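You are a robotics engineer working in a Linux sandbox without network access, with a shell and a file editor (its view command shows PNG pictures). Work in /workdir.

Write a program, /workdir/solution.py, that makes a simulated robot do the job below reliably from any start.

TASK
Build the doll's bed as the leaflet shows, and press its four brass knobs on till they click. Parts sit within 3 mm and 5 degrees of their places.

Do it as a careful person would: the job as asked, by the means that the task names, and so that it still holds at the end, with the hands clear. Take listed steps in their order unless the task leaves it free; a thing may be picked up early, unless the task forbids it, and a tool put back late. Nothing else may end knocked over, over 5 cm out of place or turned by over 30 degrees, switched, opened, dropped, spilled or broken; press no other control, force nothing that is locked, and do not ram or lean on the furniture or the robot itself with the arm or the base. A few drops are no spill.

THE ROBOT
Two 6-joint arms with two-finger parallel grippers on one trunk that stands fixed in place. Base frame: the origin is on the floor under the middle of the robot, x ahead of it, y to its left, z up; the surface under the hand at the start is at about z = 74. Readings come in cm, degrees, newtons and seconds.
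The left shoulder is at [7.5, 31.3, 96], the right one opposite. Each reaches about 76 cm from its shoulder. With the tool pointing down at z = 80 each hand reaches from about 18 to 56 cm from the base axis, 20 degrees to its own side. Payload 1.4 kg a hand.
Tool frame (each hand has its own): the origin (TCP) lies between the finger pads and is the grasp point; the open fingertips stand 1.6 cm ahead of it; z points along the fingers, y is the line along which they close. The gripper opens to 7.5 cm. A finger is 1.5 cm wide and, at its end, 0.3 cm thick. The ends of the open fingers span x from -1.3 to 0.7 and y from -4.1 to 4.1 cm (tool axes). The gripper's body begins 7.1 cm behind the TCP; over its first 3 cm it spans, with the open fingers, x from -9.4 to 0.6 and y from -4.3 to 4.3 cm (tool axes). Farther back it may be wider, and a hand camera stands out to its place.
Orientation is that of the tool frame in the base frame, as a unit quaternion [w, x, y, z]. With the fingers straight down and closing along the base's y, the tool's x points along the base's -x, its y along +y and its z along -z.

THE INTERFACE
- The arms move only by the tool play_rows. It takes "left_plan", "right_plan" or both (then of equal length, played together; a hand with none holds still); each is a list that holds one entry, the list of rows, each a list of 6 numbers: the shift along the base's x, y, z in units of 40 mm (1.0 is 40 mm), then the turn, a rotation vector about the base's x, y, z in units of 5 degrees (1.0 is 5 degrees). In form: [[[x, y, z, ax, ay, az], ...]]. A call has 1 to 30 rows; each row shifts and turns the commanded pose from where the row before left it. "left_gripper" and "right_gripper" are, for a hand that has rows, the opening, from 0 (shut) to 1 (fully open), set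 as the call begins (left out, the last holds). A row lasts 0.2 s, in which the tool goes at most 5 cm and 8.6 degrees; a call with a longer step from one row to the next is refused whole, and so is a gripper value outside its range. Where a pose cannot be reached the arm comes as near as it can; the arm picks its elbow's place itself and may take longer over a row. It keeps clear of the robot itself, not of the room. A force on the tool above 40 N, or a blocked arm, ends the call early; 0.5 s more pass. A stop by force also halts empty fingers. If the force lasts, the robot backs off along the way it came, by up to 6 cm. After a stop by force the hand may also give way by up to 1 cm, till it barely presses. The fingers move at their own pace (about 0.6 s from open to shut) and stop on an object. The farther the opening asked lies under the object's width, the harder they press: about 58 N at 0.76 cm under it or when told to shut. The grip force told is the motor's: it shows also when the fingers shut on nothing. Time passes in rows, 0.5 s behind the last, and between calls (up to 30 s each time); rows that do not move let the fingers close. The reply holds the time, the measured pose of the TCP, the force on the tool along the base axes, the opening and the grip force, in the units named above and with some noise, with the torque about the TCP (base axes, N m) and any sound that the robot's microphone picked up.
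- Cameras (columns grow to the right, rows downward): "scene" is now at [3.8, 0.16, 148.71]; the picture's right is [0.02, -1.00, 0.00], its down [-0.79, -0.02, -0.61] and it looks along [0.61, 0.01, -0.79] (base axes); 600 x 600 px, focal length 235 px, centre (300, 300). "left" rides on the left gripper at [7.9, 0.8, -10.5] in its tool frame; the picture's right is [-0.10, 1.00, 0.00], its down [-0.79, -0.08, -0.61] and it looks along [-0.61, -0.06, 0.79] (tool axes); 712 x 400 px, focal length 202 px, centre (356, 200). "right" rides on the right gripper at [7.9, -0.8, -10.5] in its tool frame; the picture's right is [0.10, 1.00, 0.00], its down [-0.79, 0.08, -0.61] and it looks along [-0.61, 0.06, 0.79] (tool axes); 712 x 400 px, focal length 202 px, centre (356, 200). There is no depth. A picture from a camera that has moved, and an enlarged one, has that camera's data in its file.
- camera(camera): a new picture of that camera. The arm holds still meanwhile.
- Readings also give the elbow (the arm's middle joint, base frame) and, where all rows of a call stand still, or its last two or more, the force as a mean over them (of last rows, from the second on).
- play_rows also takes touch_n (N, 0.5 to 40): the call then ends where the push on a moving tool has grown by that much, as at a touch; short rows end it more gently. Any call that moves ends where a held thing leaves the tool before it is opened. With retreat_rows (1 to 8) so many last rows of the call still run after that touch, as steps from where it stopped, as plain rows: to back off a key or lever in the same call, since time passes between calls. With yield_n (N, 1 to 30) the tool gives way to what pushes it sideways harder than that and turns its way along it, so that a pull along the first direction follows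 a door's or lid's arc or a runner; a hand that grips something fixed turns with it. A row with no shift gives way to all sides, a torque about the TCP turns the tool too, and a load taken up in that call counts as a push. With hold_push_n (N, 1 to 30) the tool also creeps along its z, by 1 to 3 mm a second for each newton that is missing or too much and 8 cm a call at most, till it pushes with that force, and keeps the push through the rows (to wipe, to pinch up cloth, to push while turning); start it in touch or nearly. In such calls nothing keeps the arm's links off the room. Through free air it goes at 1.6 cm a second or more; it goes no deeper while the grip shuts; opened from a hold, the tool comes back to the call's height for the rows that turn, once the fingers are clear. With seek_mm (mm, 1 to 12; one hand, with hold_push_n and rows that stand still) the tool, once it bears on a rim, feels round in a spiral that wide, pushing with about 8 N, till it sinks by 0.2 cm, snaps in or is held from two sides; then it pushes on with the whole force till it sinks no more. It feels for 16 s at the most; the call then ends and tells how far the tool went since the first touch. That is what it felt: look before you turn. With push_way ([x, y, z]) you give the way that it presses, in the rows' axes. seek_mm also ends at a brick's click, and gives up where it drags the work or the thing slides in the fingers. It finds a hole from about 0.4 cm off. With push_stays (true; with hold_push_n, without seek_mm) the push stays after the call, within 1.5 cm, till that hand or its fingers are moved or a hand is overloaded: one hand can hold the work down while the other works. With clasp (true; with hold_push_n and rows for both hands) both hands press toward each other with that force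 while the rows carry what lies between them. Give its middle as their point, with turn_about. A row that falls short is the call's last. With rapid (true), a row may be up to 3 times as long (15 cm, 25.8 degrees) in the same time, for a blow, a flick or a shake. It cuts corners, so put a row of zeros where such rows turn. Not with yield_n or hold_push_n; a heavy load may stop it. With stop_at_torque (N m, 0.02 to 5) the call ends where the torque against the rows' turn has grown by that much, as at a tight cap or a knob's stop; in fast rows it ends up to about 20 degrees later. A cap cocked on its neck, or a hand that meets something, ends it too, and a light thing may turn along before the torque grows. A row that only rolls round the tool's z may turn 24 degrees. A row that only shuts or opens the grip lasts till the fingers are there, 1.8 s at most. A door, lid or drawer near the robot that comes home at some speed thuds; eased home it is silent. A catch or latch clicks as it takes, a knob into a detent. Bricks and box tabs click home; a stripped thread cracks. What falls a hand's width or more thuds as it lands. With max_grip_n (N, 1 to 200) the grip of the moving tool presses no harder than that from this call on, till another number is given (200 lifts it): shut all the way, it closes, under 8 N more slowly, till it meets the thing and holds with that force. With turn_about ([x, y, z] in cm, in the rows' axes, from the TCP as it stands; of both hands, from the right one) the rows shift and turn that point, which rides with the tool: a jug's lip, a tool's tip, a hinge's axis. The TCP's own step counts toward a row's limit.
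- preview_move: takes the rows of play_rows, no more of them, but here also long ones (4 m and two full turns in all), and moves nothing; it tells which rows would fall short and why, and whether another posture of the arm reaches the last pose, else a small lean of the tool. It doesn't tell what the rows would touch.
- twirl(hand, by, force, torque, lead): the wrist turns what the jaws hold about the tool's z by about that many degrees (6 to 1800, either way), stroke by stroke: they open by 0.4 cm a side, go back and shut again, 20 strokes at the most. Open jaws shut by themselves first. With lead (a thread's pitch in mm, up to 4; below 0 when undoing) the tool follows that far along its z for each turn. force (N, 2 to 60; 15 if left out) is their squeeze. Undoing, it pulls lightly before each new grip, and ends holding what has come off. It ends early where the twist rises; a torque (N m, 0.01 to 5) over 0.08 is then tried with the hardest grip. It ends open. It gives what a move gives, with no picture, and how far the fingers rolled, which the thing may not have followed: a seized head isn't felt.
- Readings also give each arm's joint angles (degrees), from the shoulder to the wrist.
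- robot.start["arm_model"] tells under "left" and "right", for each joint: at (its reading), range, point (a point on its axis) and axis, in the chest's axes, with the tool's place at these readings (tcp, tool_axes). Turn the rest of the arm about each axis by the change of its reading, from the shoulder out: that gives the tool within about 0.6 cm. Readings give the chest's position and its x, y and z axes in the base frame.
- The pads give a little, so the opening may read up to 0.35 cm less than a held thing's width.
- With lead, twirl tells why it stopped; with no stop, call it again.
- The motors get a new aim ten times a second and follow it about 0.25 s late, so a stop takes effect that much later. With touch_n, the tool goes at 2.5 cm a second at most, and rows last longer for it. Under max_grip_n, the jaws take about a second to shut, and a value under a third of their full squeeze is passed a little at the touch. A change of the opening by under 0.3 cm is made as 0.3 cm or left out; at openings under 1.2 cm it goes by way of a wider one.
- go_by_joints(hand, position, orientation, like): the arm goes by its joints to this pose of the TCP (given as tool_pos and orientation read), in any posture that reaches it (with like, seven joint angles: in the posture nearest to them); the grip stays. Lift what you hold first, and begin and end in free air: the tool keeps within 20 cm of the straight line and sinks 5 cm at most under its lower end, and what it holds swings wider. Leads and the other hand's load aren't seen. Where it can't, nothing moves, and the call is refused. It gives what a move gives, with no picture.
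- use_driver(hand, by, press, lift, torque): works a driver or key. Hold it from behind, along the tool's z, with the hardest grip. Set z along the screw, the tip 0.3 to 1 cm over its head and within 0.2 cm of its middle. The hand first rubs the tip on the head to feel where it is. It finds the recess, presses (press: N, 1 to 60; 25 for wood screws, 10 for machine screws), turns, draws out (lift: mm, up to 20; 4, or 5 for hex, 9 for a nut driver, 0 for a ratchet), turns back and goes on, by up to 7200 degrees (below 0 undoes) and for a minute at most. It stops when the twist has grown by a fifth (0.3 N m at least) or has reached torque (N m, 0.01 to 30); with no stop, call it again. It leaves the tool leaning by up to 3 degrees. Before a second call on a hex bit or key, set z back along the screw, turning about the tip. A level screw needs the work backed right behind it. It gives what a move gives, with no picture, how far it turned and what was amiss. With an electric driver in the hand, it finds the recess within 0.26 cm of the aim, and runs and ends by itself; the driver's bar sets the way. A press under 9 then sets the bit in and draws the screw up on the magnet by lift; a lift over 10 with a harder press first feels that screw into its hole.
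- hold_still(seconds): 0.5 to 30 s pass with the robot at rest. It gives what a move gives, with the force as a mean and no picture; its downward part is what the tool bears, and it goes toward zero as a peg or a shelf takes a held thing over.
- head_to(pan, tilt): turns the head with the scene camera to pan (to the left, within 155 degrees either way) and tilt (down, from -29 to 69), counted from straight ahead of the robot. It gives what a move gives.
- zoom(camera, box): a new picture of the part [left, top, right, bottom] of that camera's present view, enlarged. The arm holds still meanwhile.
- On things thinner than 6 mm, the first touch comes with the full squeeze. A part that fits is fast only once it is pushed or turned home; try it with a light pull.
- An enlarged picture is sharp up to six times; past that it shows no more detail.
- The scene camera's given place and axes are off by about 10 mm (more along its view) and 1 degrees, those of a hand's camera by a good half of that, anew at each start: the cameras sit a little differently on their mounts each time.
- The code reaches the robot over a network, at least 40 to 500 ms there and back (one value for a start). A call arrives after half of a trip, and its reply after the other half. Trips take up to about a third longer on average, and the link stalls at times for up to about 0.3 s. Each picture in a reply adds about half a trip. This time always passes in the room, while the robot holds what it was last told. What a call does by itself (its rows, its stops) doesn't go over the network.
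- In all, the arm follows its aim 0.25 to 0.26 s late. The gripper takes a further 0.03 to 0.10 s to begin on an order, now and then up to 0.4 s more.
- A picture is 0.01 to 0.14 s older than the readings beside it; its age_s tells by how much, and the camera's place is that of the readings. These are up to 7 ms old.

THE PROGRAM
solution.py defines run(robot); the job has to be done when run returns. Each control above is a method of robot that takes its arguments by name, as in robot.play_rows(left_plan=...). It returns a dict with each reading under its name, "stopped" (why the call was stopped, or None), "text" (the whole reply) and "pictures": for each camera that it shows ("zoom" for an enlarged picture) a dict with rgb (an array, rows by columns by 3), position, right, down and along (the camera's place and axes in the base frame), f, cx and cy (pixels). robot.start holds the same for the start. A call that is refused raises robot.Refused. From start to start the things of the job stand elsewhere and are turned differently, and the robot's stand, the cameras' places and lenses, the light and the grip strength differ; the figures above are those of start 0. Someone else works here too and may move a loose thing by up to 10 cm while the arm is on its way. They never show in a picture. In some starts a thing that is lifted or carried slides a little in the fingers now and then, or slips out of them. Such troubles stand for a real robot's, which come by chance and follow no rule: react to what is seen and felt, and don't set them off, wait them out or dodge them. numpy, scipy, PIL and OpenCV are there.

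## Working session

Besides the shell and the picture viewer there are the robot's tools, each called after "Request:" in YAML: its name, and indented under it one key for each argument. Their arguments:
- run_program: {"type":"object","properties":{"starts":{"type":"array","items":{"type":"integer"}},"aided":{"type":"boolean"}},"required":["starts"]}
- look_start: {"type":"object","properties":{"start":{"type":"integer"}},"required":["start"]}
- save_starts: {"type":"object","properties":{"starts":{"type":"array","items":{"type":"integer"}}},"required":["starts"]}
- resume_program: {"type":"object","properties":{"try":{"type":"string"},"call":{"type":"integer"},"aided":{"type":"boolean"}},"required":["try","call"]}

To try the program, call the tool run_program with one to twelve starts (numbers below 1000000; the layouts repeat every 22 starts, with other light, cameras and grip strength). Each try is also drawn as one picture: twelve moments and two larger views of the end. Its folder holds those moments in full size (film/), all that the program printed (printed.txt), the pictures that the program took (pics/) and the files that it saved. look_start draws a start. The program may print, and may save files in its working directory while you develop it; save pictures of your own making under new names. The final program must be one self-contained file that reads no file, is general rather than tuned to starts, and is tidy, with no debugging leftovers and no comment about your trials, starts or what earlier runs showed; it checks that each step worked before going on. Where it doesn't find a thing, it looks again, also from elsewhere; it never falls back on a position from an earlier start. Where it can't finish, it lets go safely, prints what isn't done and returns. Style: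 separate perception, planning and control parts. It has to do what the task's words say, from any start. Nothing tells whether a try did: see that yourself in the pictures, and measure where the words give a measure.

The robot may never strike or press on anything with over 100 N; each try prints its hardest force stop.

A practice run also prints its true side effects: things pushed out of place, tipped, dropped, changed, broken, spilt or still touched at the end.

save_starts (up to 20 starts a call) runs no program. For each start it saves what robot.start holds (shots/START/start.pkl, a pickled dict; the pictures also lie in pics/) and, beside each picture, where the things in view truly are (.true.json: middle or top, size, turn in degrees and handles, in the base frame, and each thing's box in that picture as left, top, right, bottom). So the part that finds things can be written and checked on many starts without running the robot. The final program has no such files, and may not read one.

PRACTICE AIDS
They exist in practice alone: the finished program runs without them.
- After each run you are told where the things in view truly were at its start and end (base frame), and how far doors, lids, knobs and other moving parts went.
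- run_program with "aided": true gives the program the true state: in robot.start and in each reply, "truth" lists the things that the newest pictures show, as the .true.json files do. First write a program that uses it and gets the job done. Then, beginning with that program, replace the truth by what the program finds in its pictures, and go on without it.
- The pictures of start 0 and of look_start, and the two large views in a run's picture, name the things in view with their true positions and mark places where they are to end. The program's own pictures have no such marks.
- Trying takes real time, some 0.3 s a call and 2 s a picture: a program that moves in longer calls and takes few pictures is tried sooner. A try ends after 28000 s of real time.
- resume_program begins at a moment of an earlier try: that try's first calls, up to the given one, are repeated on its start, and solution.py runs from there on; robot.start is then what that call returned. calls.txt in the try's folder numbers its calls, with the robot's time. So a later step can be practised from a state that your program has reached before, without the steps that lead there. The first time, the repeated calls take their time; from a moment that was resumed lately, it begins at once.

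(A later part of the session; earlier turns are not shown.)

```bash
mkdir -p /workdir/src && cd /workdir && cat > src/a_geometry.py <<'E'
"""Builds the doll's bed: two ends, two rails, five slats, two heart panels, four knobs.

Lengths are in cm and angles in degrees unless a name says otherwise.
Sections: geometry, models, perception, planning, control, the job.
"""
import itertools

import cv2
import numpy as np
from scipy import ndimage
from scipy.spatial import ConvexHull
from scipy.spatial.transform import Rotation

cv2.setNumThreads(1)

# ======================================================================================
# Geometry
# ======================================================================================

EX, EY, EZ = np.eye(3)


def unit(v):
    v = np.asarray(v, float)
    return v / np.maximum(np.linalg.norm(v, axis=-1, keepdims=True), 1e-12)


def norm(v):
    return float(np.linalg.norm(v))


def cross(a, b):
    return a[..., [1, 2, 0]] * b[..., [2, 0, 1]] - a[..., [2, 0, 1]] * b[..., [1, 2, 0]]


def rot(axis, degrees):
    """Rotation matrix about a unit axis."""
    x, y, z = axis
    c, s = np.cos(np.radians(degrees)), np.sin(np.radians(degrees))
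    k = 1 - c
    return np.array([[c + x * x * k, x * y * k - z * s, x * z * k + y * s],
                     [y * x * k + z * s, c + y * y * k, y * z * k - x * s],
                     [z * x * k - y * s, z * y * k + x * s, c + z * z * k]])


def rot_vec(radians):
    return rot(unit(radians), np.degrees(norm(radians)))


def turn_of(matrix):
    """Rotation vector (radians) of a rotation matrix."""
    return Rotation.from_matrix(matrix).as_rotvec()


def wrap(degrees, period=360.0):
    return (degrees + period / 2) % period - period / 2


class Pose:
    """A rigid transform; `a @ b` chains two, calling one maps points."""

    def __init__(self, p=(0, 0, 0), R=None):
        self.p = np.array(p, float)
        self.R = np.eye(3) if R is None else np.array(R, float)

    def __matmul__(self, other):
        return Pose(self.p + self.R @ other.p, self.R @ other.R)

    def __call__(self, points):
        return np.asarray(points, float) @ self.R.T + self.p

    @property
    def inv(self):
        return Pose(-self.R.T @ self.p, self.R.T)

    @property
    def yaw(self):
        return float(np.degrees(np.arctan2(self.R[1, 0], self.R[0, 0])))

    @property
    def tilt(self):
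        return float(np.degrees(np.arccos(np.clip(self.R[2, 2], -1, 1))))

    def shifted(self, shift):
        return Pose(self.p + shift, self.R)

    def turned(self, R, about):
        return Pose(about + R @ (self.p - about), R @ self.R)

    def gap_to(self, other):
        """Distance and angle to another pose."""
        return norm(other.p - self.p), float(np.degrees(norm(turn_of(other.R @ self.R.T))))

    def toward(self, other, share):
        R = rot_vec(share * turn_of(other.R @ self.R.T)) @ self.R
        return Pose(self.p + share * (other.p - self.p), R)


def flat_pose(x, y, z, yaw):
    return Pose((x, y, z), rot(EZ, yaw))


def box(x0, x1, y0, y1, z0, z1):
    return np.array(list(itertools.product((x0, x1), (y0, y1), (z0, z1))), float)


def prism(outline, axis, low, high):
    """Corners of a convex outline drawn out along one axis."""
    outline = np.array(outline, float)
    return np.vstack([np.insert(outline, axis, level, axis=1) for level in (low, high)])


def lathe(profile, sides=24):
    """Corners of a convex (radius, height) profile turned about z."""
    angle = np.arange(sides) * 2 * np.pi / sides
    return np.array([(r * np.cos(a), r * np.sin(a), z) for r, z in profile for a in angle])


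def mirrored(pieces, axis=0):
    sign = np.where(np.arange(3) == axis, -1, 1)
    return list(pieces) + [piece * sign for piece in pieces]


class Solid:
    """A union of convex pieces, with points along those edges that a camera can see."""

    def __init__(self, pieces, lines=(), spacing=0.12, sharp=30.0):
        self.corners = np.vstack(pieces)
        self.low, self.high = self.corners.min(0), self.corners.max(0)
        self.centre = (self.low + self.high) / 2
        self.radius = norm(self.high - self.low) / 2
        self.pieces = pieces
        hulls = [ConvexHull(piece) for piece in pieces]
        planes = [np.unique(hull.equations.round(6) + 0.0, axis=0) for hull in hulls]
        self.planes = np.vstack(planes)
        self.first_plane = np.cumsum([0] + [len(p) for p in planes[:-1]])
        rows = [row for hull in hulls for row in self._hull_edges(hull, spacing)]
        edges = self._creases(np.vstack(rows))
        drawn = [self._sample(np.array(a), np.array(b), np.array(n), np.array(n), spacing)
                 for a, b, n in lines]
        edges = np.vstack([edges] + drawn)
        self.points, self.tangents, self.normals_a, self.normals_b = np.split(edges, 4, axis=1)
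        bend = np.sum(self.normals_a * self.normals_b, 1)
        self.sharp = (bend < np.cos(np.radians(sharp))) | (bend > 0.99999)

    @staticmethod
    def _sample(a, b, normal_a, normal_b, spacing):
        count = max(1, int(round(norm(b - a) / spacing)))
        points = a + (np.arange(count)[:, None] + 0.5) / count * (b - a)
        return np.c_[points, np.tile(np.r_[unit(b - a), normal_a, normal_b], (count, 1))]

    def _hull_edges(self, hull, spacing):
        normals = hull.equations[:, :3]
        for i, neighbours in enumerate(hull.neighbors):
            for k, j in enumerate(neighbours):
                if j > i and normals[i] @ normals[j] < 0.9995:
                    a, b = hull.points[np.delete(hull.simplices[i], k)]
                    yield self._sample(a, b, normals[i], normals[j], spacing)

    def _creases(self, edges):
        """Drops the seams between pieces; inner corners count as lines on a face."""
        points, tangents, first, second = np.split(edges, 4, axis=1)
        angle = (np.arange(24) + 0.37) * np.pi / 12
        ring = (np.cos(angle)[:, None, None] * first
                + np.sin(angle)[:, None, None] * cross(tangents, first))
        inside = np.array([self.depth(points + 0.02 * way) > 0 for way in ring])
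        own = (np.sum(ring * first, 2) < 0) & (np.sum(ring * second, 2) < 0)
        filled = inside.sum(0)
        alone = filled == own.sum(0)
        keep = alone | ((np.abs(filled - 12) > 1) & (filled < 22))
        outward = unit(np.sum(ring * ~inside[..., None], 0))
        edges = np.c_[points, tangents, np.where(alone[:, None], first, outward),
                      np.where(alone[:, None], second, outward)]
        return edges[keep]

    def depth(self, points):
        """How deep points lie in the solid; below zero outside."""
        height = points @ self.planes[:, :3].T + self.planes[:, 3]
        return -np.maximum.reduceat(height, self.first_plane, axis=1).min(1)

    def hides(self, points, eye, grow=-0.015):
        """Whether the solid, grown by a margin, lies between the eye and each point."""
        rays = eye - points
        offset = self.centre - points
        share = np.clip(np.sum(offset * rays, 1) / np.sum(rays * rays, 1), 0, 1)
        near = np.linalg.norm(offset - share[:, None] * rays, axis=1) < self.radius + abs(grow)
        hidden = np.zeros(len(points), bool)
        if near.any():
            height = points[near] @ self.planes[:, :3].T + self.planes[:, 3] - grow
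            slope = rays[near] @ self.planes[:, :3].T
            slope = np.where(np.abs(slope) < 1e-9, 1e-9, slope)
            meets = -height / slope
            enter = np.maximum.reduceat(np.where(slope < 0, meets, 0), self.first_plane, axis=1)
            leave = np.minimum.reduceat(np.where(slope > 0, meets, 1), self.first_plane, axis=1)
            hidden[near] = (np.maximum(enter, 0) < np.minimum(leave, 1)).any(1)
        return hidden


class Frame:
    """A pose that may ride on another frame; a frame with a solid is a body."""

    def __init__(self, local, parent=None, solid=None):
        self.local, self.parent, self.solid = local, parent, solid

    @property
    def pose(self):
        return self.local if self.parent is None else self.parent.pose @ self.local

    def place(self, pose, parent=None):
        self.parent = parent
        self.local = pose if parent is None else parent.pose.inv @ pose

    def rides_on(self, frame):
        return self is frame or (self.parent is not None and self.parent.rides_on(frame))
E
cat > src/c_fit.py <<'E'


# ======================================================================================
# Perception: fitting models to the edges in pictures
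# ======================================================================================

class View:
    """A picture with the frame of its camera (x right, y down, z along)."""

    BINS = 8

    def __init__(self, picture, camera):
        self.rgb = np.ascontiguousarray(picture["rgb"])
        self.camera = camera
        self.f = float(picture["f"])
        self.centre = np.array([picture["cx"], picture["cy"]], float) - 0.5
        self.size = np.array(self.rgb.shape[1::-1])
        self.log = np.log(self.rgb.astype(np.float32) + 24)
        self.smooth = cv2.GaussianBlur(self.log, (0, 0), 0.9)
        self._edge_maps = {}

    def project(self, points):
        """Pixels and depths of points."""
        local = self.camera.pose.inv(points)
        depth = local[..., 2]
        return self.centre + self.f * local[..., :2] / np.maximum(depth, 0.1)[..., None], depth

    def shows(self, points, border=2):
        pixels, depth = self.project(points)
        return (depth > 1) & np.all((pixels > border) & (pixels < self.size - 1 - border), -1)

    def rays(self, pixels):
        flat = (np.asarray(pixels, float) - self.centre) / self.f
        return np.concatenate([flat, np.ones_like(flat[..., :1])], -1) @ self.camera.pose.R.T

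    def on_level(self, pixels, z):
        rays, eye = self.rays(pixels), self.camera.pose.p
        return eye + rays * ((z - eye[2]) / rays[..., 2:])

    def edge_map(self, shrink):
        """Edge strength for each direction of the normal, in a shrunken picture."""
        if shrink not in self._edge_maps:
            small = cv2.resize(self.smooth, None, fx=1 / shrink, fy=1 / shrink,
                               interpolation=cv2.INTER_AREA)
            gx, gy = (cv2.Sobel(small, cv2.CV_32F, a, 1 - a, scale=1 / 8) for a in (1, 0))
            total = np.ones((1, 3), np.float32)
            xx, yy, xy = (cv2.transform(a * b, total) for a, b in ((gx, gx), (gy, gy), (gx, gy)))
            power = np.sqrt(xx + yy) + 1e-6
            strength = power / (power + 0.09)
            c, s = (xx - yy) / power ** 2, 2 * xy / power ** 2
            maps = []
            for angle in np.arange(self.BINS) * 2 * np.pi / self.BINS:
                match = np.maximum(c * np.float32(np.cos(angle)) + s * np.float32(np.sin(angle)), 0)
                maps.append(np.pad(cv2.GaussianBlur(strength * match ** 2, (0, 0), 0.8), 1))
            self._edge_maps[shrink] = np.array(maps)
        return self._edge_maps[shrink]

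    def edges_across(self, pixels, normals, reach, keep=4):
        """Offsets and strengths of the clearest edges along each normal."""
        step = max(1.0, reach / 14)
        along = np.arange(-np.ceil(reach / step) - 2, np.ceil(reach / step) + 3) * step
        tangents = normals[:, ::-1] * (1, -1)
        image = self.smooth if step < 1.5 else cv2.GaussianBlur(self.log, (0, 0), 0.6 * step)
        profile = 0
        for side in (-2.0, 0.0, 2.0):
            grid = (pixels + side * tangents)[:, None] + along[:, None] * normals[:, None]
            profile = profile + cv2.remap(image, grid.astype(np.float32), None, cv2.INTER_LINEAR,
                                          borderMode=cv2.BORDER_REPLICATE) / 3
        slope = np.linalg.norm(profile[:, 2:] - profile[:, :-2], axis=2) / 2
        before, here, after = slope[:, :-2], slope[:, 1:-1], slope[:, 2:]
        peaks = np.where((here >= before) & (here > after), here, 0)
        fine = 0.5 * (before - after) / np.minimum(before - 2 * here + after, -1e-9)
        best = np.argsort(-peaks, axis=1)[:, :keep]
        offsets = np.take_along_axis(along[2:-2] + step * np.clip(fine, -1, 1), best, 1)
        peaks = np.take_along_axis(peaks, best, 1) ** 2
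        return offsets, peaks / (peaks + 0.05 ** 2)


class Outline:
    """Points on the edges of one body that one view shows."""

    def __init__(self, view, body, others, spacing):
        self.view, self.body = view, body
        solid, pose, eye = body.solid, body.pose, view.camera.pose.p
        sight = pose.inv(eye) - solid.points
        face_a, face_b = (np.sum(sight * n, 1) > 0 for n in (solid.normals_a, solid.normals_b))
        index = np.flatnonzero((face_a ^ face_b) | (solid.sharp & face_a))
        index = index[view.shows(pose(solid.points[index]), 3)]
        self.points, self.tangents = solid.points[index], solid.tangents[index]
        self.rim = (face_a ^ face_b)[index]
        pixels, normals, length = self.image()
        direction = np.round(np.arctan2(normals[:, 1], normals[:, 0]) / np.pi * 6) % 6
        cell = np.floor(pixels / spacing)
        key = ((cell[:, 0] * 1000 + cell[:, 1]) * 6 + direction) * 64 + self._line_keys()
        index = np.unique(key, return_index=True)[1]
        index = index[length[index] > 0.2]
        for other in others:
            if len(index):
                into = other.pose.inv
                grow = -0.015 if other is body else other.solid.veil
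                index = index[~other.solid.hides((into @ pose)(self.points[index]), into(eye), grow)]
        self.points, self.tangents, self.rim = (
            a[index] for a in (self.points, self.tangents, self.rim))

    def _line_keys(self):
        foot = self.points - np.sum(self.points * self.tangents, 1)[:, None] * self.tangents
        return np.round(foot @ (3.1, 7.3, 11.7)) % 64

    def image(self):
        """Pixels, unit normals in the picture, and foreshortening of the edge points."""
        pose = self.body.pose
        pixels, depth = self.view.project(pose(self.points))
        way = self.view.project(pose(self.points + 0.01 * self.tangents))[0] - pixels
        length = np.linalg.norm(way, axis=1) * depth / (0.01 * self.view.f)
        return pixels, unit(way)[:, ::-1] * (1, -1), length

    def motion(self, free):
        """Pixel motion of each point for a unit step of each unknown."""
        points, camera = self.body.pose(self.points), self.view.camera.pose
        local = camera.inv(points)
        columns = []
        for frame, basis in free.items():
            sign = self.body.rides_on(frame) - self.view.camera.rides_on(frame)
            axes = np.eye(3) if frame.parent is None else frame.parent.pose.R
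            shift, turn = (axes @ basis[:3]).T, (axes @ basis[3:]).T
            columns.append(sign * (shift + cross(turn[None], (points - frame.pose.p)[:, None])))
        move = np.concatenate(columns, 1) @ camera.R
        flat = local[:, None, :2] / local[:, None, 2:]
        return (move[..., :2] - flat * move[..., 2:]) * (self.view.f / local[:, 2, None, None])


def freedom(shift, turn):
    """Independent uncertainties of a pose: cm along, and degrees about, its parent's axes."""
    basis = np.diag(np.r_[np.broadcast_to(shift, 3), np.radians(np.broadcast_to(turn, 3))])
    return basis[:, basis.any(0)]


def on_table(shift, turn):
    return freedom((shift, shift, 0), (0, 0, turn))


class Fit:
    """Moves frames, each within its uncertainty, till the bodies' edges meet the pictures'."""

    MODEL_ERROR = 0.035

    def __init__(self, views, bodies, free, screens=(), spacing=9):
        self.views, self.bodies, self.free, self.spacing = views, list(bodies), free, spacing
        self.screens = self.bodies + [s for s in screens if s not in self.bodies]
        self.start = {frame: frame.local for frame in free}
        ends = np.cumsum([basis.shape[1] for basis in free.values()])
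        self.slots = {f: slice(e - b.shape[1], e) for (f, b), e in zip(free.items(), ends)}
        self.x = np.zeros(ends[-1])
        self.covariance = np.eye(ends[-1])
        self.support = {}

    def set(self, x):
        self.x = x
        for frame, basis in self.free.items():
            twist, start = basis @ x[self.slots[frame]], self.start[frame]
            frame.local = Pose(start.p + twist[:3], rot_vec(twist[3:]) @ start.R)

    def undo(self):
        self.set(np.zeros_like(self.x))

    def outlines(self, spacing):
        found = [Outline(view, body, self.screens, spacing)
                 for view in self.views for body in self.bodies]
        return [outline for outline in found if len(outline.points) > 2]

    def search(self, tries=2500, most=260):
        """Coarse search for the best overlay within the uncertainties; returns its score."""
        random = np.random.default_rng(0)
        outlines = self.outlines(self.spacing)
        if not outlines:
            return 0.0
        sets = []
        for outline in outlines:
            pixels, normals, _ = outline.image()
            pick = random.permutation(len(pixels))[:max(25, most // len(outlines))]
            angle = np.arctan2(normals[pick, 1], normals[pick, 0])
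            bins = np.round(angle / np.pi * View.BINS).astype(int) % View.BINS
            sets.append((outline.view, pixels[pick], bins, outline.motion(self.free)[pick]))
        count = sum(len(pixels) for _, pixels, _, _ in sets)
        spread = sum(np.einsum("nka,nla->kl", m, m) for *_, m in sets) / count
        power, axes = np.linalg.eigh(spread)
        reach = np.sqrt(np.maximum(power, 1e-9))
        blur = max(1.5, reach.max() / 3.5)
        steps = (random.normal(size=(tries, len(reach))) * 1.2 * reach / np.hypot(reach, blur)) @ axes.T
        while True:
            score = -0.004 * np.sum((self.x + steps) ** 2, 1)
            for view, pixels, bins, motion in sets:
                own = np.sqrt(np.mean(np.sum(motion ** 2, (1, 2))) / reach.dot(reach))
                shrink = int(2 ** np.clip(np.round(np.log2(blur * own / 1.3 + 1e-9)), 0, 4))
                maps = view.edge_map(shrink)
                spots = [np.clip((pixels[:, a] + steps @ motion[..., a].T + 0.5) / shrink + 1,
                                 0, maps.shape[2 - a] - 1).astype(np.int32) for a in (0, 1)]
                score = score + maps[bins, spots[1], spots[0]].sum(1) / count
            order = np.argsort(-score)
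            if blur <= 1.5:
                self.set(self.x + steps[order[0]])
                return float(score[order[0]])
            wander = np.minimum(1.0 * blur / reach, 0.8)
            blur = max(1.5, blur / 1.6)
            parents = steps[order[(random.random(tries // 2) ** 2 * tries / 25).astype(int)]]
            steps = np.vstack([steps[order[:20]],
                               parents + (random.normal(size=parents.shape) * wander) @ axes.T])

    def refine(self, reaches=(8, 4)):
        """Least squares on the nearest edges; `support` then tells how well each body fits."""
        for reach in reaches:
            outlines = self.outlines(self.spacing)
            if not outlines:
                self.support = {}
                return self
            rows, found, noise = [], [], []
            for outline in outlines:
                pixels, normals, _ = outline.image()
                depth = outline.view.project(outline.body.pose(outline.points))[1]
                blurred = np.hypot(0.6, self.MODEL_ERROR * outline.view.f / depth)
                rows.append(np.einsum("nka,na->nk", outline.motion(self.free), normals))
                found.append(outline.view.edges_across(pixels, normals,
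                                                       max(reach, 2.5 * np.median(blurred))))
                noise.append(blurred)
            rows, noise = np.vstack(rows), np.concatenate(noise)
            offsets, strength = (np.vstack(part) for part in zip(*found))
            step = np.zeros_like(self.x)
            for width in np.geomspace(reach / 2, reach / 8, 6):
                miss = offsets - (rows @ step)[:, None]
                like = strength * np.exp(-0.5 * miss ** 2 / (width ** 2 + noise[:, None] ** 2))
                like /= like.sum(1, keepdims=True) + 0.25
                weight = like.sum(1) / noise ** 2 / 3
                normal = rows.T @ (rows * weight[:, None]) + np.eye(len(step))
                pull = rows.T @ (np.sum(like * offsets, 1) / noise ** 2 / 3) - self.x
                step = np.linalg.solve(normal, pull)
            self.set(self.x + step)
        self.covariance = np.linalg.inv(normal)
        hits = np.split(like.sum(1) / 0.8, np.cumsum([len(o.points) for o in outlines])[:-1])
        self.support = {}
        for outline, hit in zip(outlines, hits):
            self.support.setdefault(outline.body, []).extend(hit)
        return self

    def quality(self, body=None):
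        """Share of a body's edge points (or of all) that lie on an edge in the pictures."""
        hits = [h for b, own in self.support.items() if body in (None, b) for h in own]
        return float(np.sum(hits) / (len(hits) + 4))

    def seen(self, body):
        return len(self.support.get(body, ()))
E
sed -i 's/def __init__(self, pieces, lines=(), spacing=0.12, sharp=30.0):/def __init__(self, pieces, lines=(), spacing=0.12, sharp=30.0, veil=0.0):\n        self.veil = veil/' src/a_geometry.py
cat > dev/util.py <<'E'
import sys,glob,json,pickle,os,time
import numpy as np
np.set_printoptions(precision=2,suppress=True,linewidth=200)
from PIL import Image
def load_src(names=None):
    g={'__name__':'sol'}
    for f in sorted(glob.glob('/workdir/src/*.py')):
        if names is None or os.path.basename(f)[0] in names: exec(compile(open(f).read(),f,'exec'),g)
    return g
def load_pic(path):
    path=path[:-4] if path.endswith('.png') else path
    d=json.load(open(path+'.json')); d['rgb']=np.array(Image.open(path+'.png').convert('RGB')); return d
E
cat > dev/draw.py <<'E'
def cam_pose(p):
    u,_,vt=np.linalg.svd(np.c_[p['right'],p['down'],p['along']]); return Pose(p['position'],u@vt)
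def overlay(view,bodies,screens=(),spacing=4,scale=1,col=(0,255,255)):
    im=cv2.resize(view.rgb,None,fx=scale,fy=scale,interpolation=cv2.INTER_CUBIC) if scale!=1 else view.rgb.copy()
    for b in bodies:
        o=Outline(view,b,list(bodies)+[s for s in screens if s not in bodies],spacing)
        if len(o.points)==0: continue
        for u in (o.image()[0]+.5)*scale-.5:
            im[int(np.clip(round(u[1]),0,im.shape[0]-1)),int(np.clip(round(u[0]),0,im.shape[1]-1))]=col
    return im
def sheet(ims,cols,path,rot=True):
    from PIL import Image
    ims=[i[::-1,::-1] if rot and i.shape[0]*712==i.shape[1]*400 else i for i in ims]
    h=max(i.shape[0] for i in ims);w=max(i.shape[1] for i in ims)
    W=np.zeros((h*((len(ims)+cols-1)//cols),w*cols,3),np.uint8)
    for k,i in enumerate(ims): W[k//cols*h:k//cols*h+i.shape[0],k%cols*w:k%cols*w+i.shape[1]]=i
    Image.fromarray(W).save(path)
E
cat > dev/param.py <<'E'
P0=dict(px=8.5,pw=1.1,pd=1.1,hs=12.6,ht=16.6,gw=.4,gx=8.0,gz=7.6,fl=2.6,f0=.5,f1=1.3,bt=.6,b0=3.6,b1=7.6,nx=5.8,nw=.7,nz=6.2,nc=.2,ncz=.2,pr=.3,ph=.7,pc=.25,pt=.2,pgx=8.5,
 rx=13.5,rw=.7,rz=1.5,rc=.0,rcz=.01,sp=4.6,sw=1.1,sz=2.5,sc=.2,scz=.2,
 lt=.9,lb=5.1,lc=.2,lcz=.3,lw=1.0,
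 bi=.4,
 ps=9.0,pa=7.0,pb=9.8,pch=.3,pchz=.3,qs=4.,qb=4.8)
def m_end(P,h):
    g=type('o',(),P); o,i=g.px+g.pw,g.px-g.pw
    half=[box(g.gx,o,-g.pd,g.pd,g.f1,h),box(i,g.gx,g.gw,g.pd,g.f1,h),box(i,g.gx,-g.pd,-g.gw,g.f1,h),box(i,g.gx,-g.gw,g.gw,g.f1,g.gz),
      prism([(-g.fl,0),(g.fl,0),(g.fl,g.f0),(g.pd,g.f1),(-g.pd,g.f1),(-g.fl,g.f0)],0,i,o),
      prism([(g.nx+g.nw,g.nz),(i,g.nz),(i,g.b1),(g.nx+g.nw+g.nc,g.b1),(g.nx+g.nw,g.b1-g.ncz)],1,-g.bt,g.bt),
      lathe([(g.pr,h),(g.pr,h+g.ph-g.pc),(g.pt,h+g.ph)],16)+(g.pgx,0,0)]
    a=g.nx-g.nw
    return Solid(mirrored(half)+[box(-i,i,-g.bt,g.bt,g.b0,g.nz),prism([(-a,g.nz),(a,g.nz),(a,g.b1-g.ncz),(a-g.nc,g.b1),(g.nc-a,g.b1),(-a,g.b1-g.ncz)],1,-g.bt,g.bt)])
def m_rail(P):
    g=type('o',(),P); L=15.2; a=g.rx-g.rw; b=g.rx+g.rw
    def tooth(x0,x1,c1=None):
        c1=g.sc if c1 is None else c1
        return prism([(x0,g.sz),(x1,g.sz),(x1,3-g.scz),(x1-c1,3),(x0+g.sc,3),(x0,3-g.scz)],1,-.6,.6)
    half=[prism([(b+g.rc,0),(L,0),(L,g.rz),(b,g.rz),(b,g.rcz)],1,-.6,.6),tooth(g.sw,g.sp-g.sw),tooth(g.sp+g.sw,2*g.sp-g.sw),tooth(2*g.sp+g.sw,L,0)]
    return Solid(mirrored(half)+[prism([(g.rc-a,0),(a-g.rc,0),(a,g.rcz),(a,g.rz),(-a,g.rz),(-a,g.rcz)],1,-.6,.6),box(-L,L,-.6,.6,g.rz,g.sz)])
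def m_slat(P):
    g=type('o',(),P); z=1.5-g.lt
    return Solid([box(-7,7,-1,1,z,1.5),prism([(g.lc-g.lb,0),(g.lb-g.lc,0),(g.lb,g.lcz),(g.lb,z),(-g.lb,z),(-g.lb,g.lcz)],1,-g.lw,g.lw)])
def m_board(P):
    x,y=18-P['bi'],44-P['bi']; c=[(-x,-y,0),(x,-y,0),(x,y,0),(-x,y,0)]
    return Solid([box(-18,18,-44,44,-.9,0)],[(c[k],c[(k+1)%4],(0,0,1.)) for k in range(4)],spacing=.25)
def m_panel(P,tall):
    g=type('o',(),P); H=11.1 if tall else 6.1; s,b=(g.ps,g.pb) if tall else (g.qs,g.qb)
    xs=np.linspace(-g.pa,g.pa,13); arc=[(x,b+(H-b)*(1-(x/g.pa)**2)) for x in xs]
    return Solid([prism([(g.pch-7.9,0),(7.9-g.pch,0),(7.9,g.pchz),(7.9,s),(-7.9,s),(-7.9,g.pchz)],1,-.3,.3),prism([(-g.pa,s),(g.pa,s)]+arc,1,-.3,.3)])
def m_holder(P):
    return Solid([box(-5,5,-4.5,4.5,0,.6),box(-5,5,-4.5,-2.9,.6,2.8),box(-5,5,2.9,4.5,.6,2.8),box(-5,5,-2.1,2.1,.6,2.8)])
def models(P):
    return {'tall bed end':m_end(P,P['ht']),'short bed end':m_end(P,P['hs']),'side rail':m_rail(P),'bed slat':m_slat(P),'green felt board':m_board(P),'tall heart panel':m_panel(P,1),'short heart panel':m_panel(P,0),'panel holder':m_holder(P)}
def truth_all(s):
    th={}
    for c in ['scene','left','right']:
        for t in json.load(open(f'/workdir/shots/{s%22}/pics/000_{c}.true.json'))['things']: th[(t['name'],tuple(t['centre']))]=t
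    th=list(th.values()); tp=[t for t in th if t['name']=='tall heart panel'][0]['centre']; bx,by=tp[0]+.5,tp[1]+36
    th=[t for t in th if t['name'] not in('tall bed end','green felt board','panel holder')]
    th+=[dict(name='tall bed end',centre=[bx+7,by+13.5,83.5],yaw=-90,tilt=0,foot_top_z=[74.9,92.2]),dict(name='green felt board',centre=[bx,by,74.4],yaw=-90,tilt=0,foot_top_z=[74.9,74.9]),dict(name='panel holder',centre=[bx-.5,by-33.5,76.3],yaw=-90,tilt=0,foot_top_z=[74.9,77.7])]
    return th
def true_bodies(s,M):
    B=[]
    for t in truth_all(s):
        if t['name'] in M and t['tilt']==0:
            f=Frame(flat_pose(*t['centre'][:2],t['foot_top_z'][0],t['yaw']+(0 if t['name'] in('side rail','bed slat') else 90)),None,M[t['name']]); f.name=t['name']; B.append(f)
    return B
E
cat > /tmp/d.py <<'E'
import sys; sys.path.insert(0,'/workdir/dev')
from util import *
globals().update({k:v for k,v in load_src('ac').items() if k!='__name__'})
exec(open('/workdir/dev/draw.py').read()); exec(open('/workdir/dev/param.py').read())
t=time.time(); M=models(P0); print(time.time()-t,{k:len(m.points) for k,m in M.items()})
B=true_bodies(0,M); ims=[]; out={}
D='/workdir/runs/006_start0/pics/'
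for n in ['003_left','012_left','018_left','023_right','031_right','038_right']:
    p=load_pic(D+n); c=Frame(cam_pose(p)); v=View(p,c); c0=c.pose
    t=time.time(); F=Fit([v],B,{c:freedom(.8,2.5)}); sc=F.search(); t1=time.time(); F.refine((6,3,3))
    print(n,round(sc,2),round(F.quality(),2),c.pose.p-c0.p,np.degrees(turn_of(c.pose.R@c0.R.T)),t1-t,time.time()-t1)
    ims.append(overlay(v,B,spacing=3)); out[n]=(c.pose.p,c.pose.R)
pickle.dump(out,open('/tmp/cams.pkl','wb'))
sheet(ims,2,'/tmp/o.png')
E
python3 /tmp/d.py
```

```text
0.3441295623779297 {'tall bed end': 3576, 'short bed end': 3040, 'side rail': 1672, 'bed slat': 684, 'green felt board': 2980, 'tall heart panel': 963, 'short heart panel': 799, 'panel holder': 1532}
003_left 0.35 0.73 [-1.39  0.7  -0.5 ] [ 0.92 -4.04  1.26] 0.06149888038635254 0.05605435371398926
012_left 0.41 0.75 [-0.03  0.81 -0.04] [ 1.11 -3.3   0.48] 0.057740211486816406 0.061844587326049805
018_left 0.39 0.72 [ 0.09  0.99 -0.15] [ 0.99 -3.66  0.43] 0.05185890197753906 0.06147360801696777
023_right 0.33 0.7 [ 0.4   0.22 -0.02] [-1.07  3.07 -0.73] 0.06129598617553711 0.06412863731384277
031_right 0.43 0.85 [0.43 0.81 0.03] [-1.05  3.04 -0.95] 0.05474138259887695 0.053482770919799805
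038_right 0.27 0.72 [-0.07  1.13 -0.25] [ 0.85  2.73 -0.44] 0.04927229881286621 0.056546926498413086
```

View /tmp/o.png

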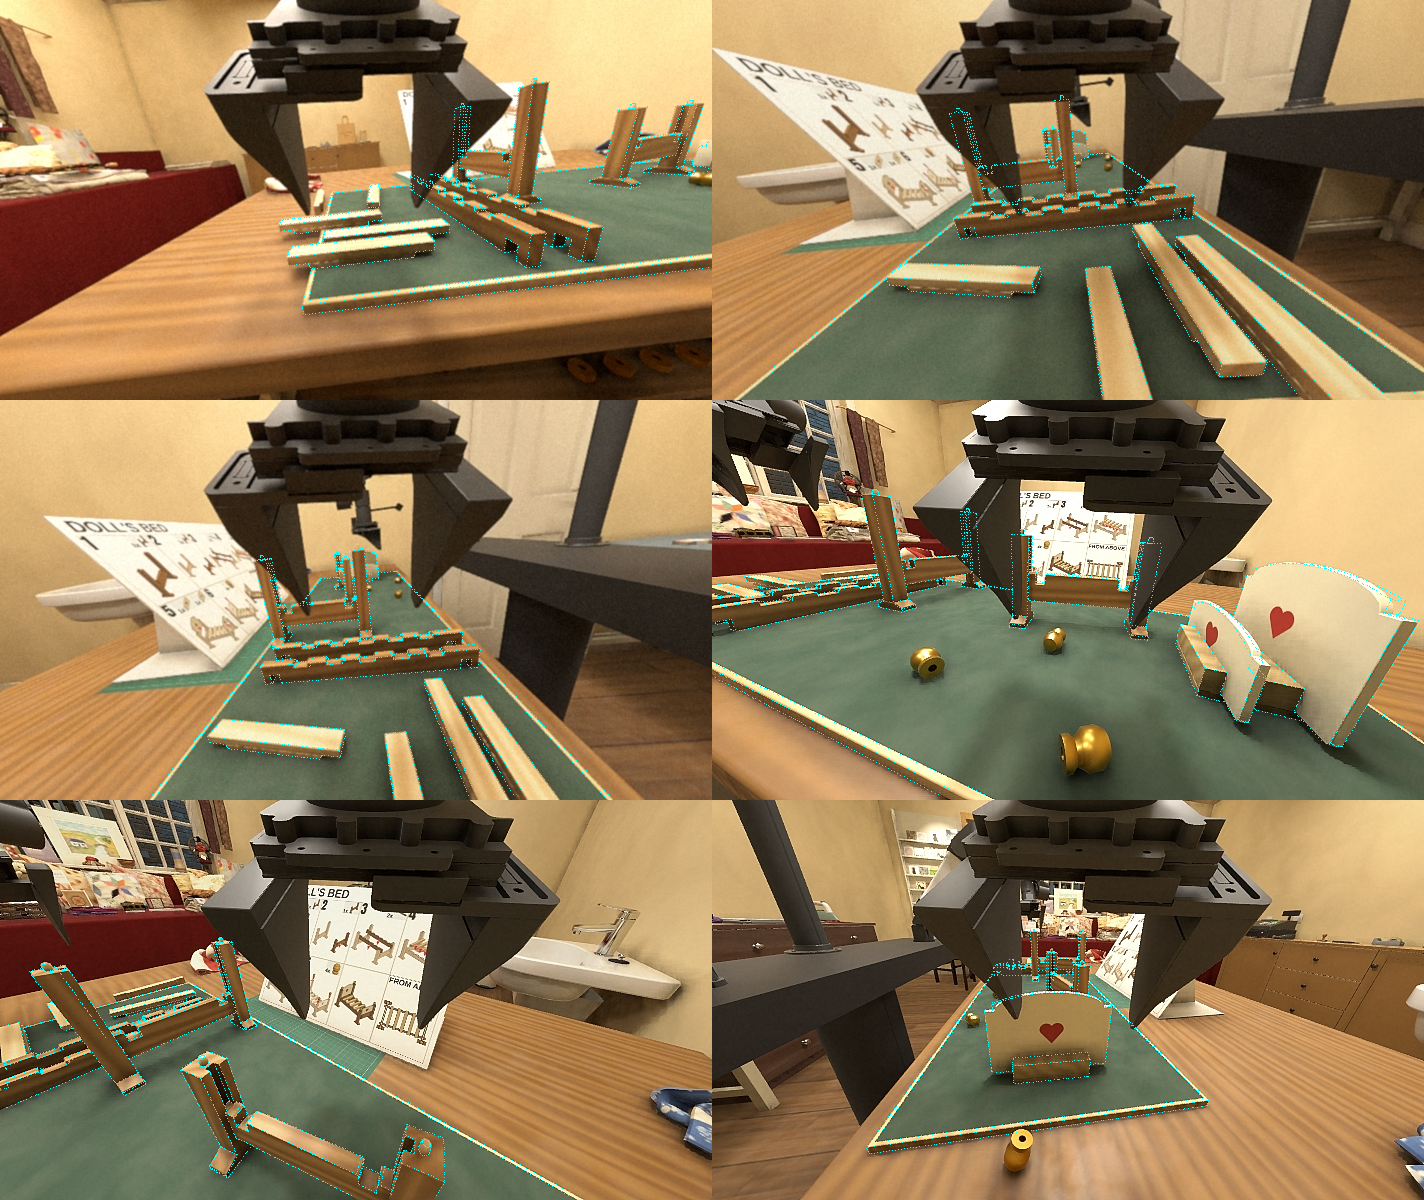

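```bash
cd /workdir && cat > /tmp/d2.py <<'E'
import sys; sys.path.insert(0,'/workdir/dev')
from util import *
globals().update({k:v for k,v in load_src('ac').items() if k!='__name__'})
exec(open('/workdir/dev/draw.py').read()); exec(open('/workdir/dev/param.py').read())
P=dict(P0)
P.update(eval(sys.argv[1]) if len(sys.argv)>1 else {})
M=models(P); B=true_bodies(0,M); cams=pickle.load(open('/tmp/cams.pkl','rb'))
D='/workdir/runs/006_start0/pics/'
G={'003_left':[4,5,6],'012_left':[13,14,15,16],'018_left':[19],'023_right':[24,25,26],'031_right':[32,33,34],'038_right':[39]}
V={};free={}
for n,zs in G.items():
    c=Frame(Pose(*cams[n])); V[n]=View(load_pic(D+n),c); free[c]=freedom(.2,.5)
    for z in zs: V[z]=View(load_pic(D+'%03d_zoom'%z),c)
for b in B:
    if b.name in('short bed end','bed slat'): free[b]=on_table(.04,.3)
Fit(list(V.values()),B,free).refine((8,4,3,3))
def setm(P,keys):
    for k in keys:
        M[k]={'tall bed end':lambda:m_end(P,P['ht']),'short bed end':lambda:m_end(P,P['hs']),'side rail':lambda:m_rail(P),'bed slat':lambda:m_slat(P),'green felt board':lambda:m_board(P),'tall heart panel':lambda:m_panel(P,1),'short heart panel':lambda:m_panel(P,0)}[k]()
    for b in B:b.solid=M[b.name]
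def score(keys):
    s=0
    for n,v in V.items():
        if isinstance(n,str) and 'panel' not in keys[0]: continue
        for b in B:
            if b.name in keys:
                o=Outline(v,b,B,1)
                if len(o.points)<3:continue
                px,nr,_=o.image(); off,st=v.edges_across(px,nr,6)
                s+=np.sum((st*np.exp(-.5*(off/1.8)**2)).max(1)-.35)
    return s
groups={('short bed end',):'pw pd hs gw gx gz fl f0 f1 bt b0 b1 nx nw nz nc ncz pr ph pc pt pgx',('side rail',):'rx rw rz sp sw sz sc scz rc',('bed slat',):'lt lb lc lcz lw',('green felt board',):'bi',('tall heart panel',):'ps pa pb pch pchz',('short heart panel',):'qs qb'}
for it in range(2):
  for keys,names in groups.items():
    for k in names.split():
        v0=P[k]; c=[v0+d for d in ((-.6,-.5,-.4,-.3,-.2,-.1,0,.1,.2,.3,.4,.5,.6) if it==0 else (-.1,-.06,-.03,0,.03,.06,.1)) if v0+d>=0 and abs(d)<=max(.11,v0*.5)]
        sc=[]
        for x in c:
            P[k]=x
            try: setm(P,keys); sc.append(score(keys))
            except Exception as e: sc.append(-1e9)
        P[k]=round(c[int(np.argmax(sc))],2); setm(P,keys)
  setm(P,list(M)[:2]); Fit(list(V.values()),B,free).refine((4,3,3))
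  print({k:v for k,v in P.items()},flush=True)
sheet([overlay(V[z],B,spacing=2) for z in (5,6,14,15,25,32,33,39)],2,'/tmp/o.png')
E
time python3 /tmp/d2.py
```

```text
{'px': 8.5, 'pw': 1.1, 'pd': 1.1, 'hs': 12.5, 'ht': 16.6, 'gw': 0.3, 'gx': 7.9, 'gz': 7.7, 'fl': 2.8, 'f0': 0.4, 'f1': 0.7, 'bt': 0.8, 'b0': 3.0, 'b1': 7.5, 'nx': 5.8, 'nw': 0.5, 'nz': 5.6, 'nc': 0.2, 'ncz': 0.2, 'pr': 0.3, 'ph': 0.6, 'pc': 0.35, 'pt': 0.2, 'pgx': 8.4, 'rx': 13.5, 'rw': 0.7, 'rz': 1.5, 'rc': 0.1, 'rcz': 0.01, 'sp': 4.8, 'sw': 1.0, 'sz': 2.4, 'sc': 0.1, 'scz': 0.1, 'lt': 0.9, 'lb': 5.1, 'lc': 0.2, 'lcz': 0.4, 'lw': 1.1, 'bi': 0.4, 'ps': 8.9, 'pa': 6.7, 'pb': 9.8, 'pch': 0.3, 'pchz': 0.3, 'qs': 4.6, 'qb': 5.4}
{'px': 8.5, 'pw': 1.1, 'pd': 1.07, 'hs': 12.5, 'ht': 16.6, 'gw': 0.36, 'gx': 7.9, 'gz': 7.6, 'fl': 2.8, 'f0': 0.37, 'f1': 0.6, 'bt': 0.77, 'b0': 2.97, 'b1': 7.44, 'nx': 5.8, 'nw': 0.5, 'nz': 5.5, 'nc': 0.2, 'ncz': 0.14, 'pr': 0.24, 'ph': 0.6, 'pc': 0.35, 'pt': 0.23, 'pgx': 8.4, 'rx': 13.53, 'rw': 0.67, 'rz': 1.53, 'rc': 0.2, 'rcz': 0.01, 'sp': 4.83, 'sw': 1.03, 'sz': 2.4, 'sc': 0.07, 'scz': 0.1, 'lt': 0.9, 'lb': 5.2, 'lc': 0.1, 'lcz': 0.5, 'lw': 1.07, 'bi': 0.37, 'ps': 8.9, 'pa': 6.6, 'pb': 9.83, 'pch': 0.3, 'pchz': 0.3, 'qs': 4.7, 'qb': 5.43}
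real	1m28.116s
user	2m42.991s
sys	0m0.419s
```

View /tmp/o.png

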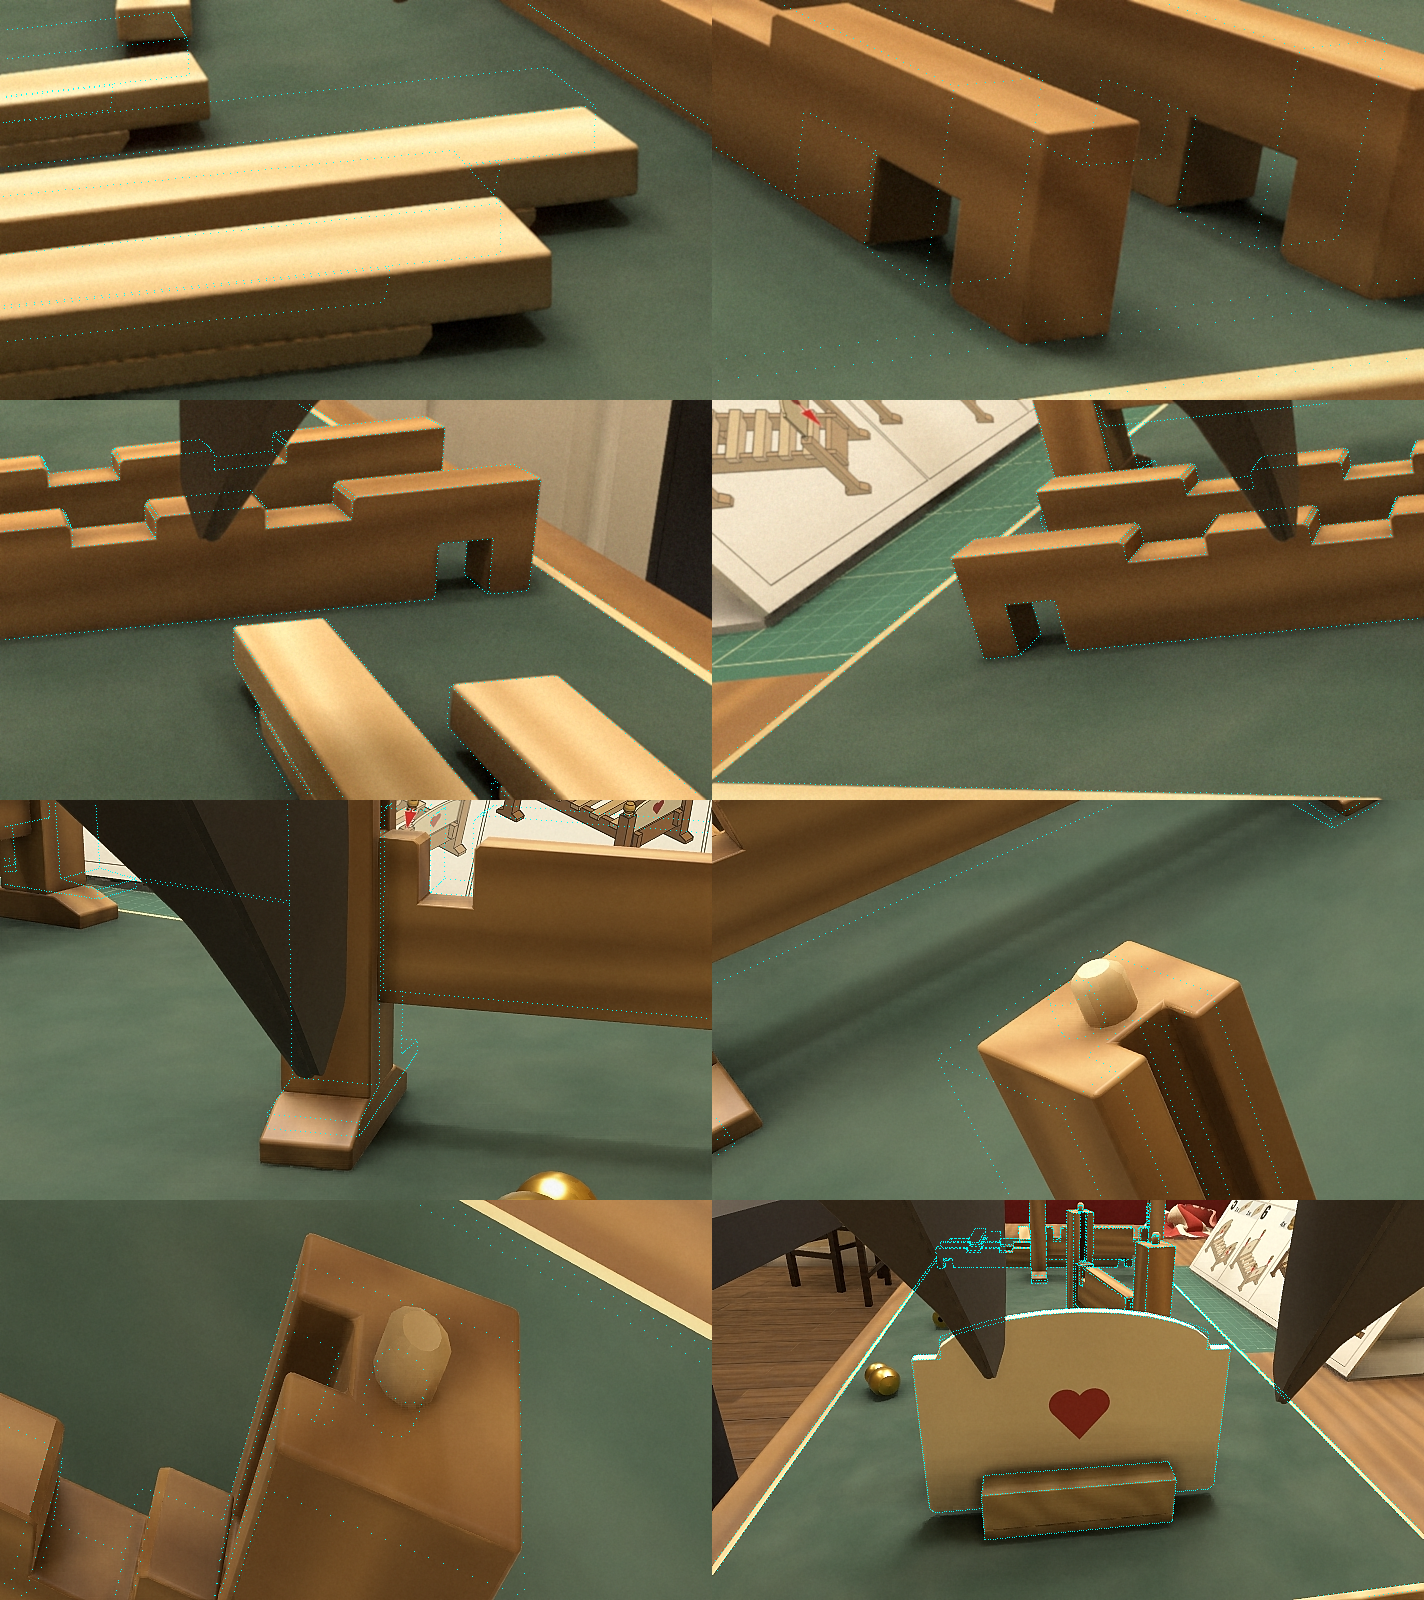

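```bash
cd /workdir && python3 - <<'E'
s=open('/tmp/d2.py').read()
s=s.replace('''    c=Frame(Pose(*cams[n])); V[n]=View(load_pic(D+n),c); free[c]=freedom(.2,.5)
    for z in zs: V[z]=View(load_pic(D+'%03d_zoom'%z),c)
''','''    c=Frame(Pose(*cams[n])); V[n]=View(load_pic(D+n),c); free[c]=freedom(.2,.5); r0=cam_pose(load_pic(D+n))
    for z in zs:
        p=load_pic(D+'%03d_zoom'%z); cz=Frame(Pose(*cams[n])@r0.inv@cam_pose(p)); V[z]=View(p,cz); c1=cz.pose
        F=Fit([V[z]],B,{cz:freedom(.15,.6)}); F.search(); F.refine((10,6,4)); free[cz]=freedom(.1,.3)
        print(z,p['age_s'],r0.gap_to(cam_pose(p)),c1.gap_to(cz.pose),F.quality())
''')
s=s.replace("if isinstance(n,str) and 'panel' not in keys[0]: continue","if isinstance(n,str) and 'panel' not in keys[0] and 'board' not in keys[0]: continue")
open('/tmp/d2.py','w').write(s)
s=open('/workdir/dev/param.py').read()
s=s.replace("def m_end","P0.update(gx=7.9,rx=13.5,rw=.7,rz=1.5,sp=4.8,sw=1.06,sz=2.4,sc=.15,scz=.15,lb=5.2,ps=8.9,pa=6.8,qs=4.7,qb=5.4,b0=3.2,b1=7.2,nz=5.7,nx=5.9,f1=1.0)\ndef m_end",1)
s=s.replace("o=Outline","o=Outline")
open('/workdir/dev/param.py','w').write(s)
E
sed -i 's/spacing=0.12, sharp/spacing=0.08, sharp/' src/a_geometry.py
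export OMP_NUM_THREADS=1 OPENBLAS_NUM_THREADS=1; time python3 /tmp/d2.py
```

```text
4 0.017 (0.4071854614300477, 1.216000774352515) (0.16667302904182707, 0.41712328208646793) 0.8607935505956369
5 0.043 (0.5064582904840242, 1.5588308024077584) (0.31759875445332664, 0.448787756545879) 0.9502801735060004
6 0.026 (0.5296225070746143, 1.6252458020946203) (0.1335421180103887, 0.5852601632552504) 0.9285714980325659
13 0.023 (0.06403124237432574, 0.22101338415749378) (0.05468133146046107, 0.07649806468145325) 0.7711116685608483
14 0.016 (0.08544003745317329, 0.3063100075461957) (0.0973930512639149, 0.20359348975090683) 0.8828685132466662
15 0.033 (0.08717797887081243, 0.3324292608139917) (0.11284340537641269, 0.23336261465417896) 0.888276171191823
16 0.016 (0.09433981132056836, 0.33798893206652075) (0.048936115840873595, 0.1389340811624244) 0.6814721533182363
19 0.014 (0.19261360284258744, 0.556611463991929) (0.06341418487642456, 0.22359569539959814) 0.7480617112591654
24 0.045 (0.2664582518894842, 0.894341110915154) (0.49434410472793067, 0.6726989072207754) 0.5419467605710755
25 0.028 (0.3498571136907183, 1.179188115533198) (0.3950229195056025, 0.7357250384934979) 0.7433892019798574
26 0.034 (0.3734969879396631, 1.3073561831927305) (0.11404454391529462, 0.24214307941953045) 0.5964516766299662
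32 0.04 (0.23366642891095696, 0.4614161154356735) (0.5248588591929323, 0.9951440410613493) 0.8578082264845651
33 0.033 (0.3352610922848002, 0.7740696718156186) (0.3095851105915646, 1.1337186292118615) 0.8701082388734037
34 0.04 (0.35805027579936444, 0.8728995268075213) (0.2532840470231857, 0.07997464568264043) 0.7538492234783647
39 0.026 (0.04582575694955703, 0.20840827838157253) (0.13300177504518834, 0.28179227945048546) 0.7246186426856842
{'px': 8.5, 'pw': 1.1, 'pd': 1.1, 'hs': 12.6, 'ht': 16.6, 'gw': 0.4, 'gx': 8.0, 'gz': 7.3, 'fl': 3.0, 'f0': 0.5, 'f1': 1.0, 'bt': 0.6, 'b0': 3.2, 'b1': 7.2, 'nx': 5.8, 'nw': 0.6, 'nz': 5.7, 'nc': 0.2, 'ncz': 0.2, 'pr': 0.3, 'ph': 0.5, 'pc': 0.15, 'pt': 0.3, 'pgx': 8.5, 'rx': 13.5, 'rw': 0.7, 'rz': 1.5, 'rc': 0.1, 'rcz': 0.01, 'sp': 4.8, 'sw': 1.06, 'sz': 2.4, 'sc': 0.15, 'scz': 0.15, 'lt': 0.9, 'lb': 5.1, 'lc': 0.2, 'lcz': 0.3, 'lw': 1.1, 'bi': 0.4, 'ps': 8.9, 'pa': 6.6, 'pb': 9.8, 'pch': 0.3, 'pchz': 0.3, 'qs': 5.2, 'qb': 5.5}
{'px': 8.5, 'pw': 1.1, 'pd': 1.1, 'hs': 12.57, 'ht': 16.6, 'gw': 0.37, 'gx': 8.0, 'gz': 7.24, 'fl': 3.0, 'f0': 0.47, 'f1': 0.97, 'bt': 0.6, 'b0': 3.23, 'b1': 7.2, 'nx': 5.83, 'nw': 0.6, 'nz': 5.7, 'nc': 0.2, 'ncz': 0.14, 'pr': 0.33, 'ph': 0.4, 'pc': 0.25, 'pt': 0.3, 'pgx': 8.53, 'rx': 13.5, 'rw': 0.67, 'rz': 1.53, 'rc': 0.2, 'rcz': 0.01, 'sp': 4.8, 'sw': 1.03, 'sz': 2.4, 'sc': 0.09, 'scz': 0.12, 'lt': 0.93, 'lb': 5.07, 'lc': 0.23, 'lcz': 0.36, 'lw': 1.07, 'bi': 0.4, 'ps': 8.93, 'pa': 6.54, 'pb': 9.8, 'pch': 0.33, 'pchz': 0.27, 'qs': 5.23, 'qb': 5.5}
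real	1m45.714s
user	1m45.185s
sys	0m0.480s
```

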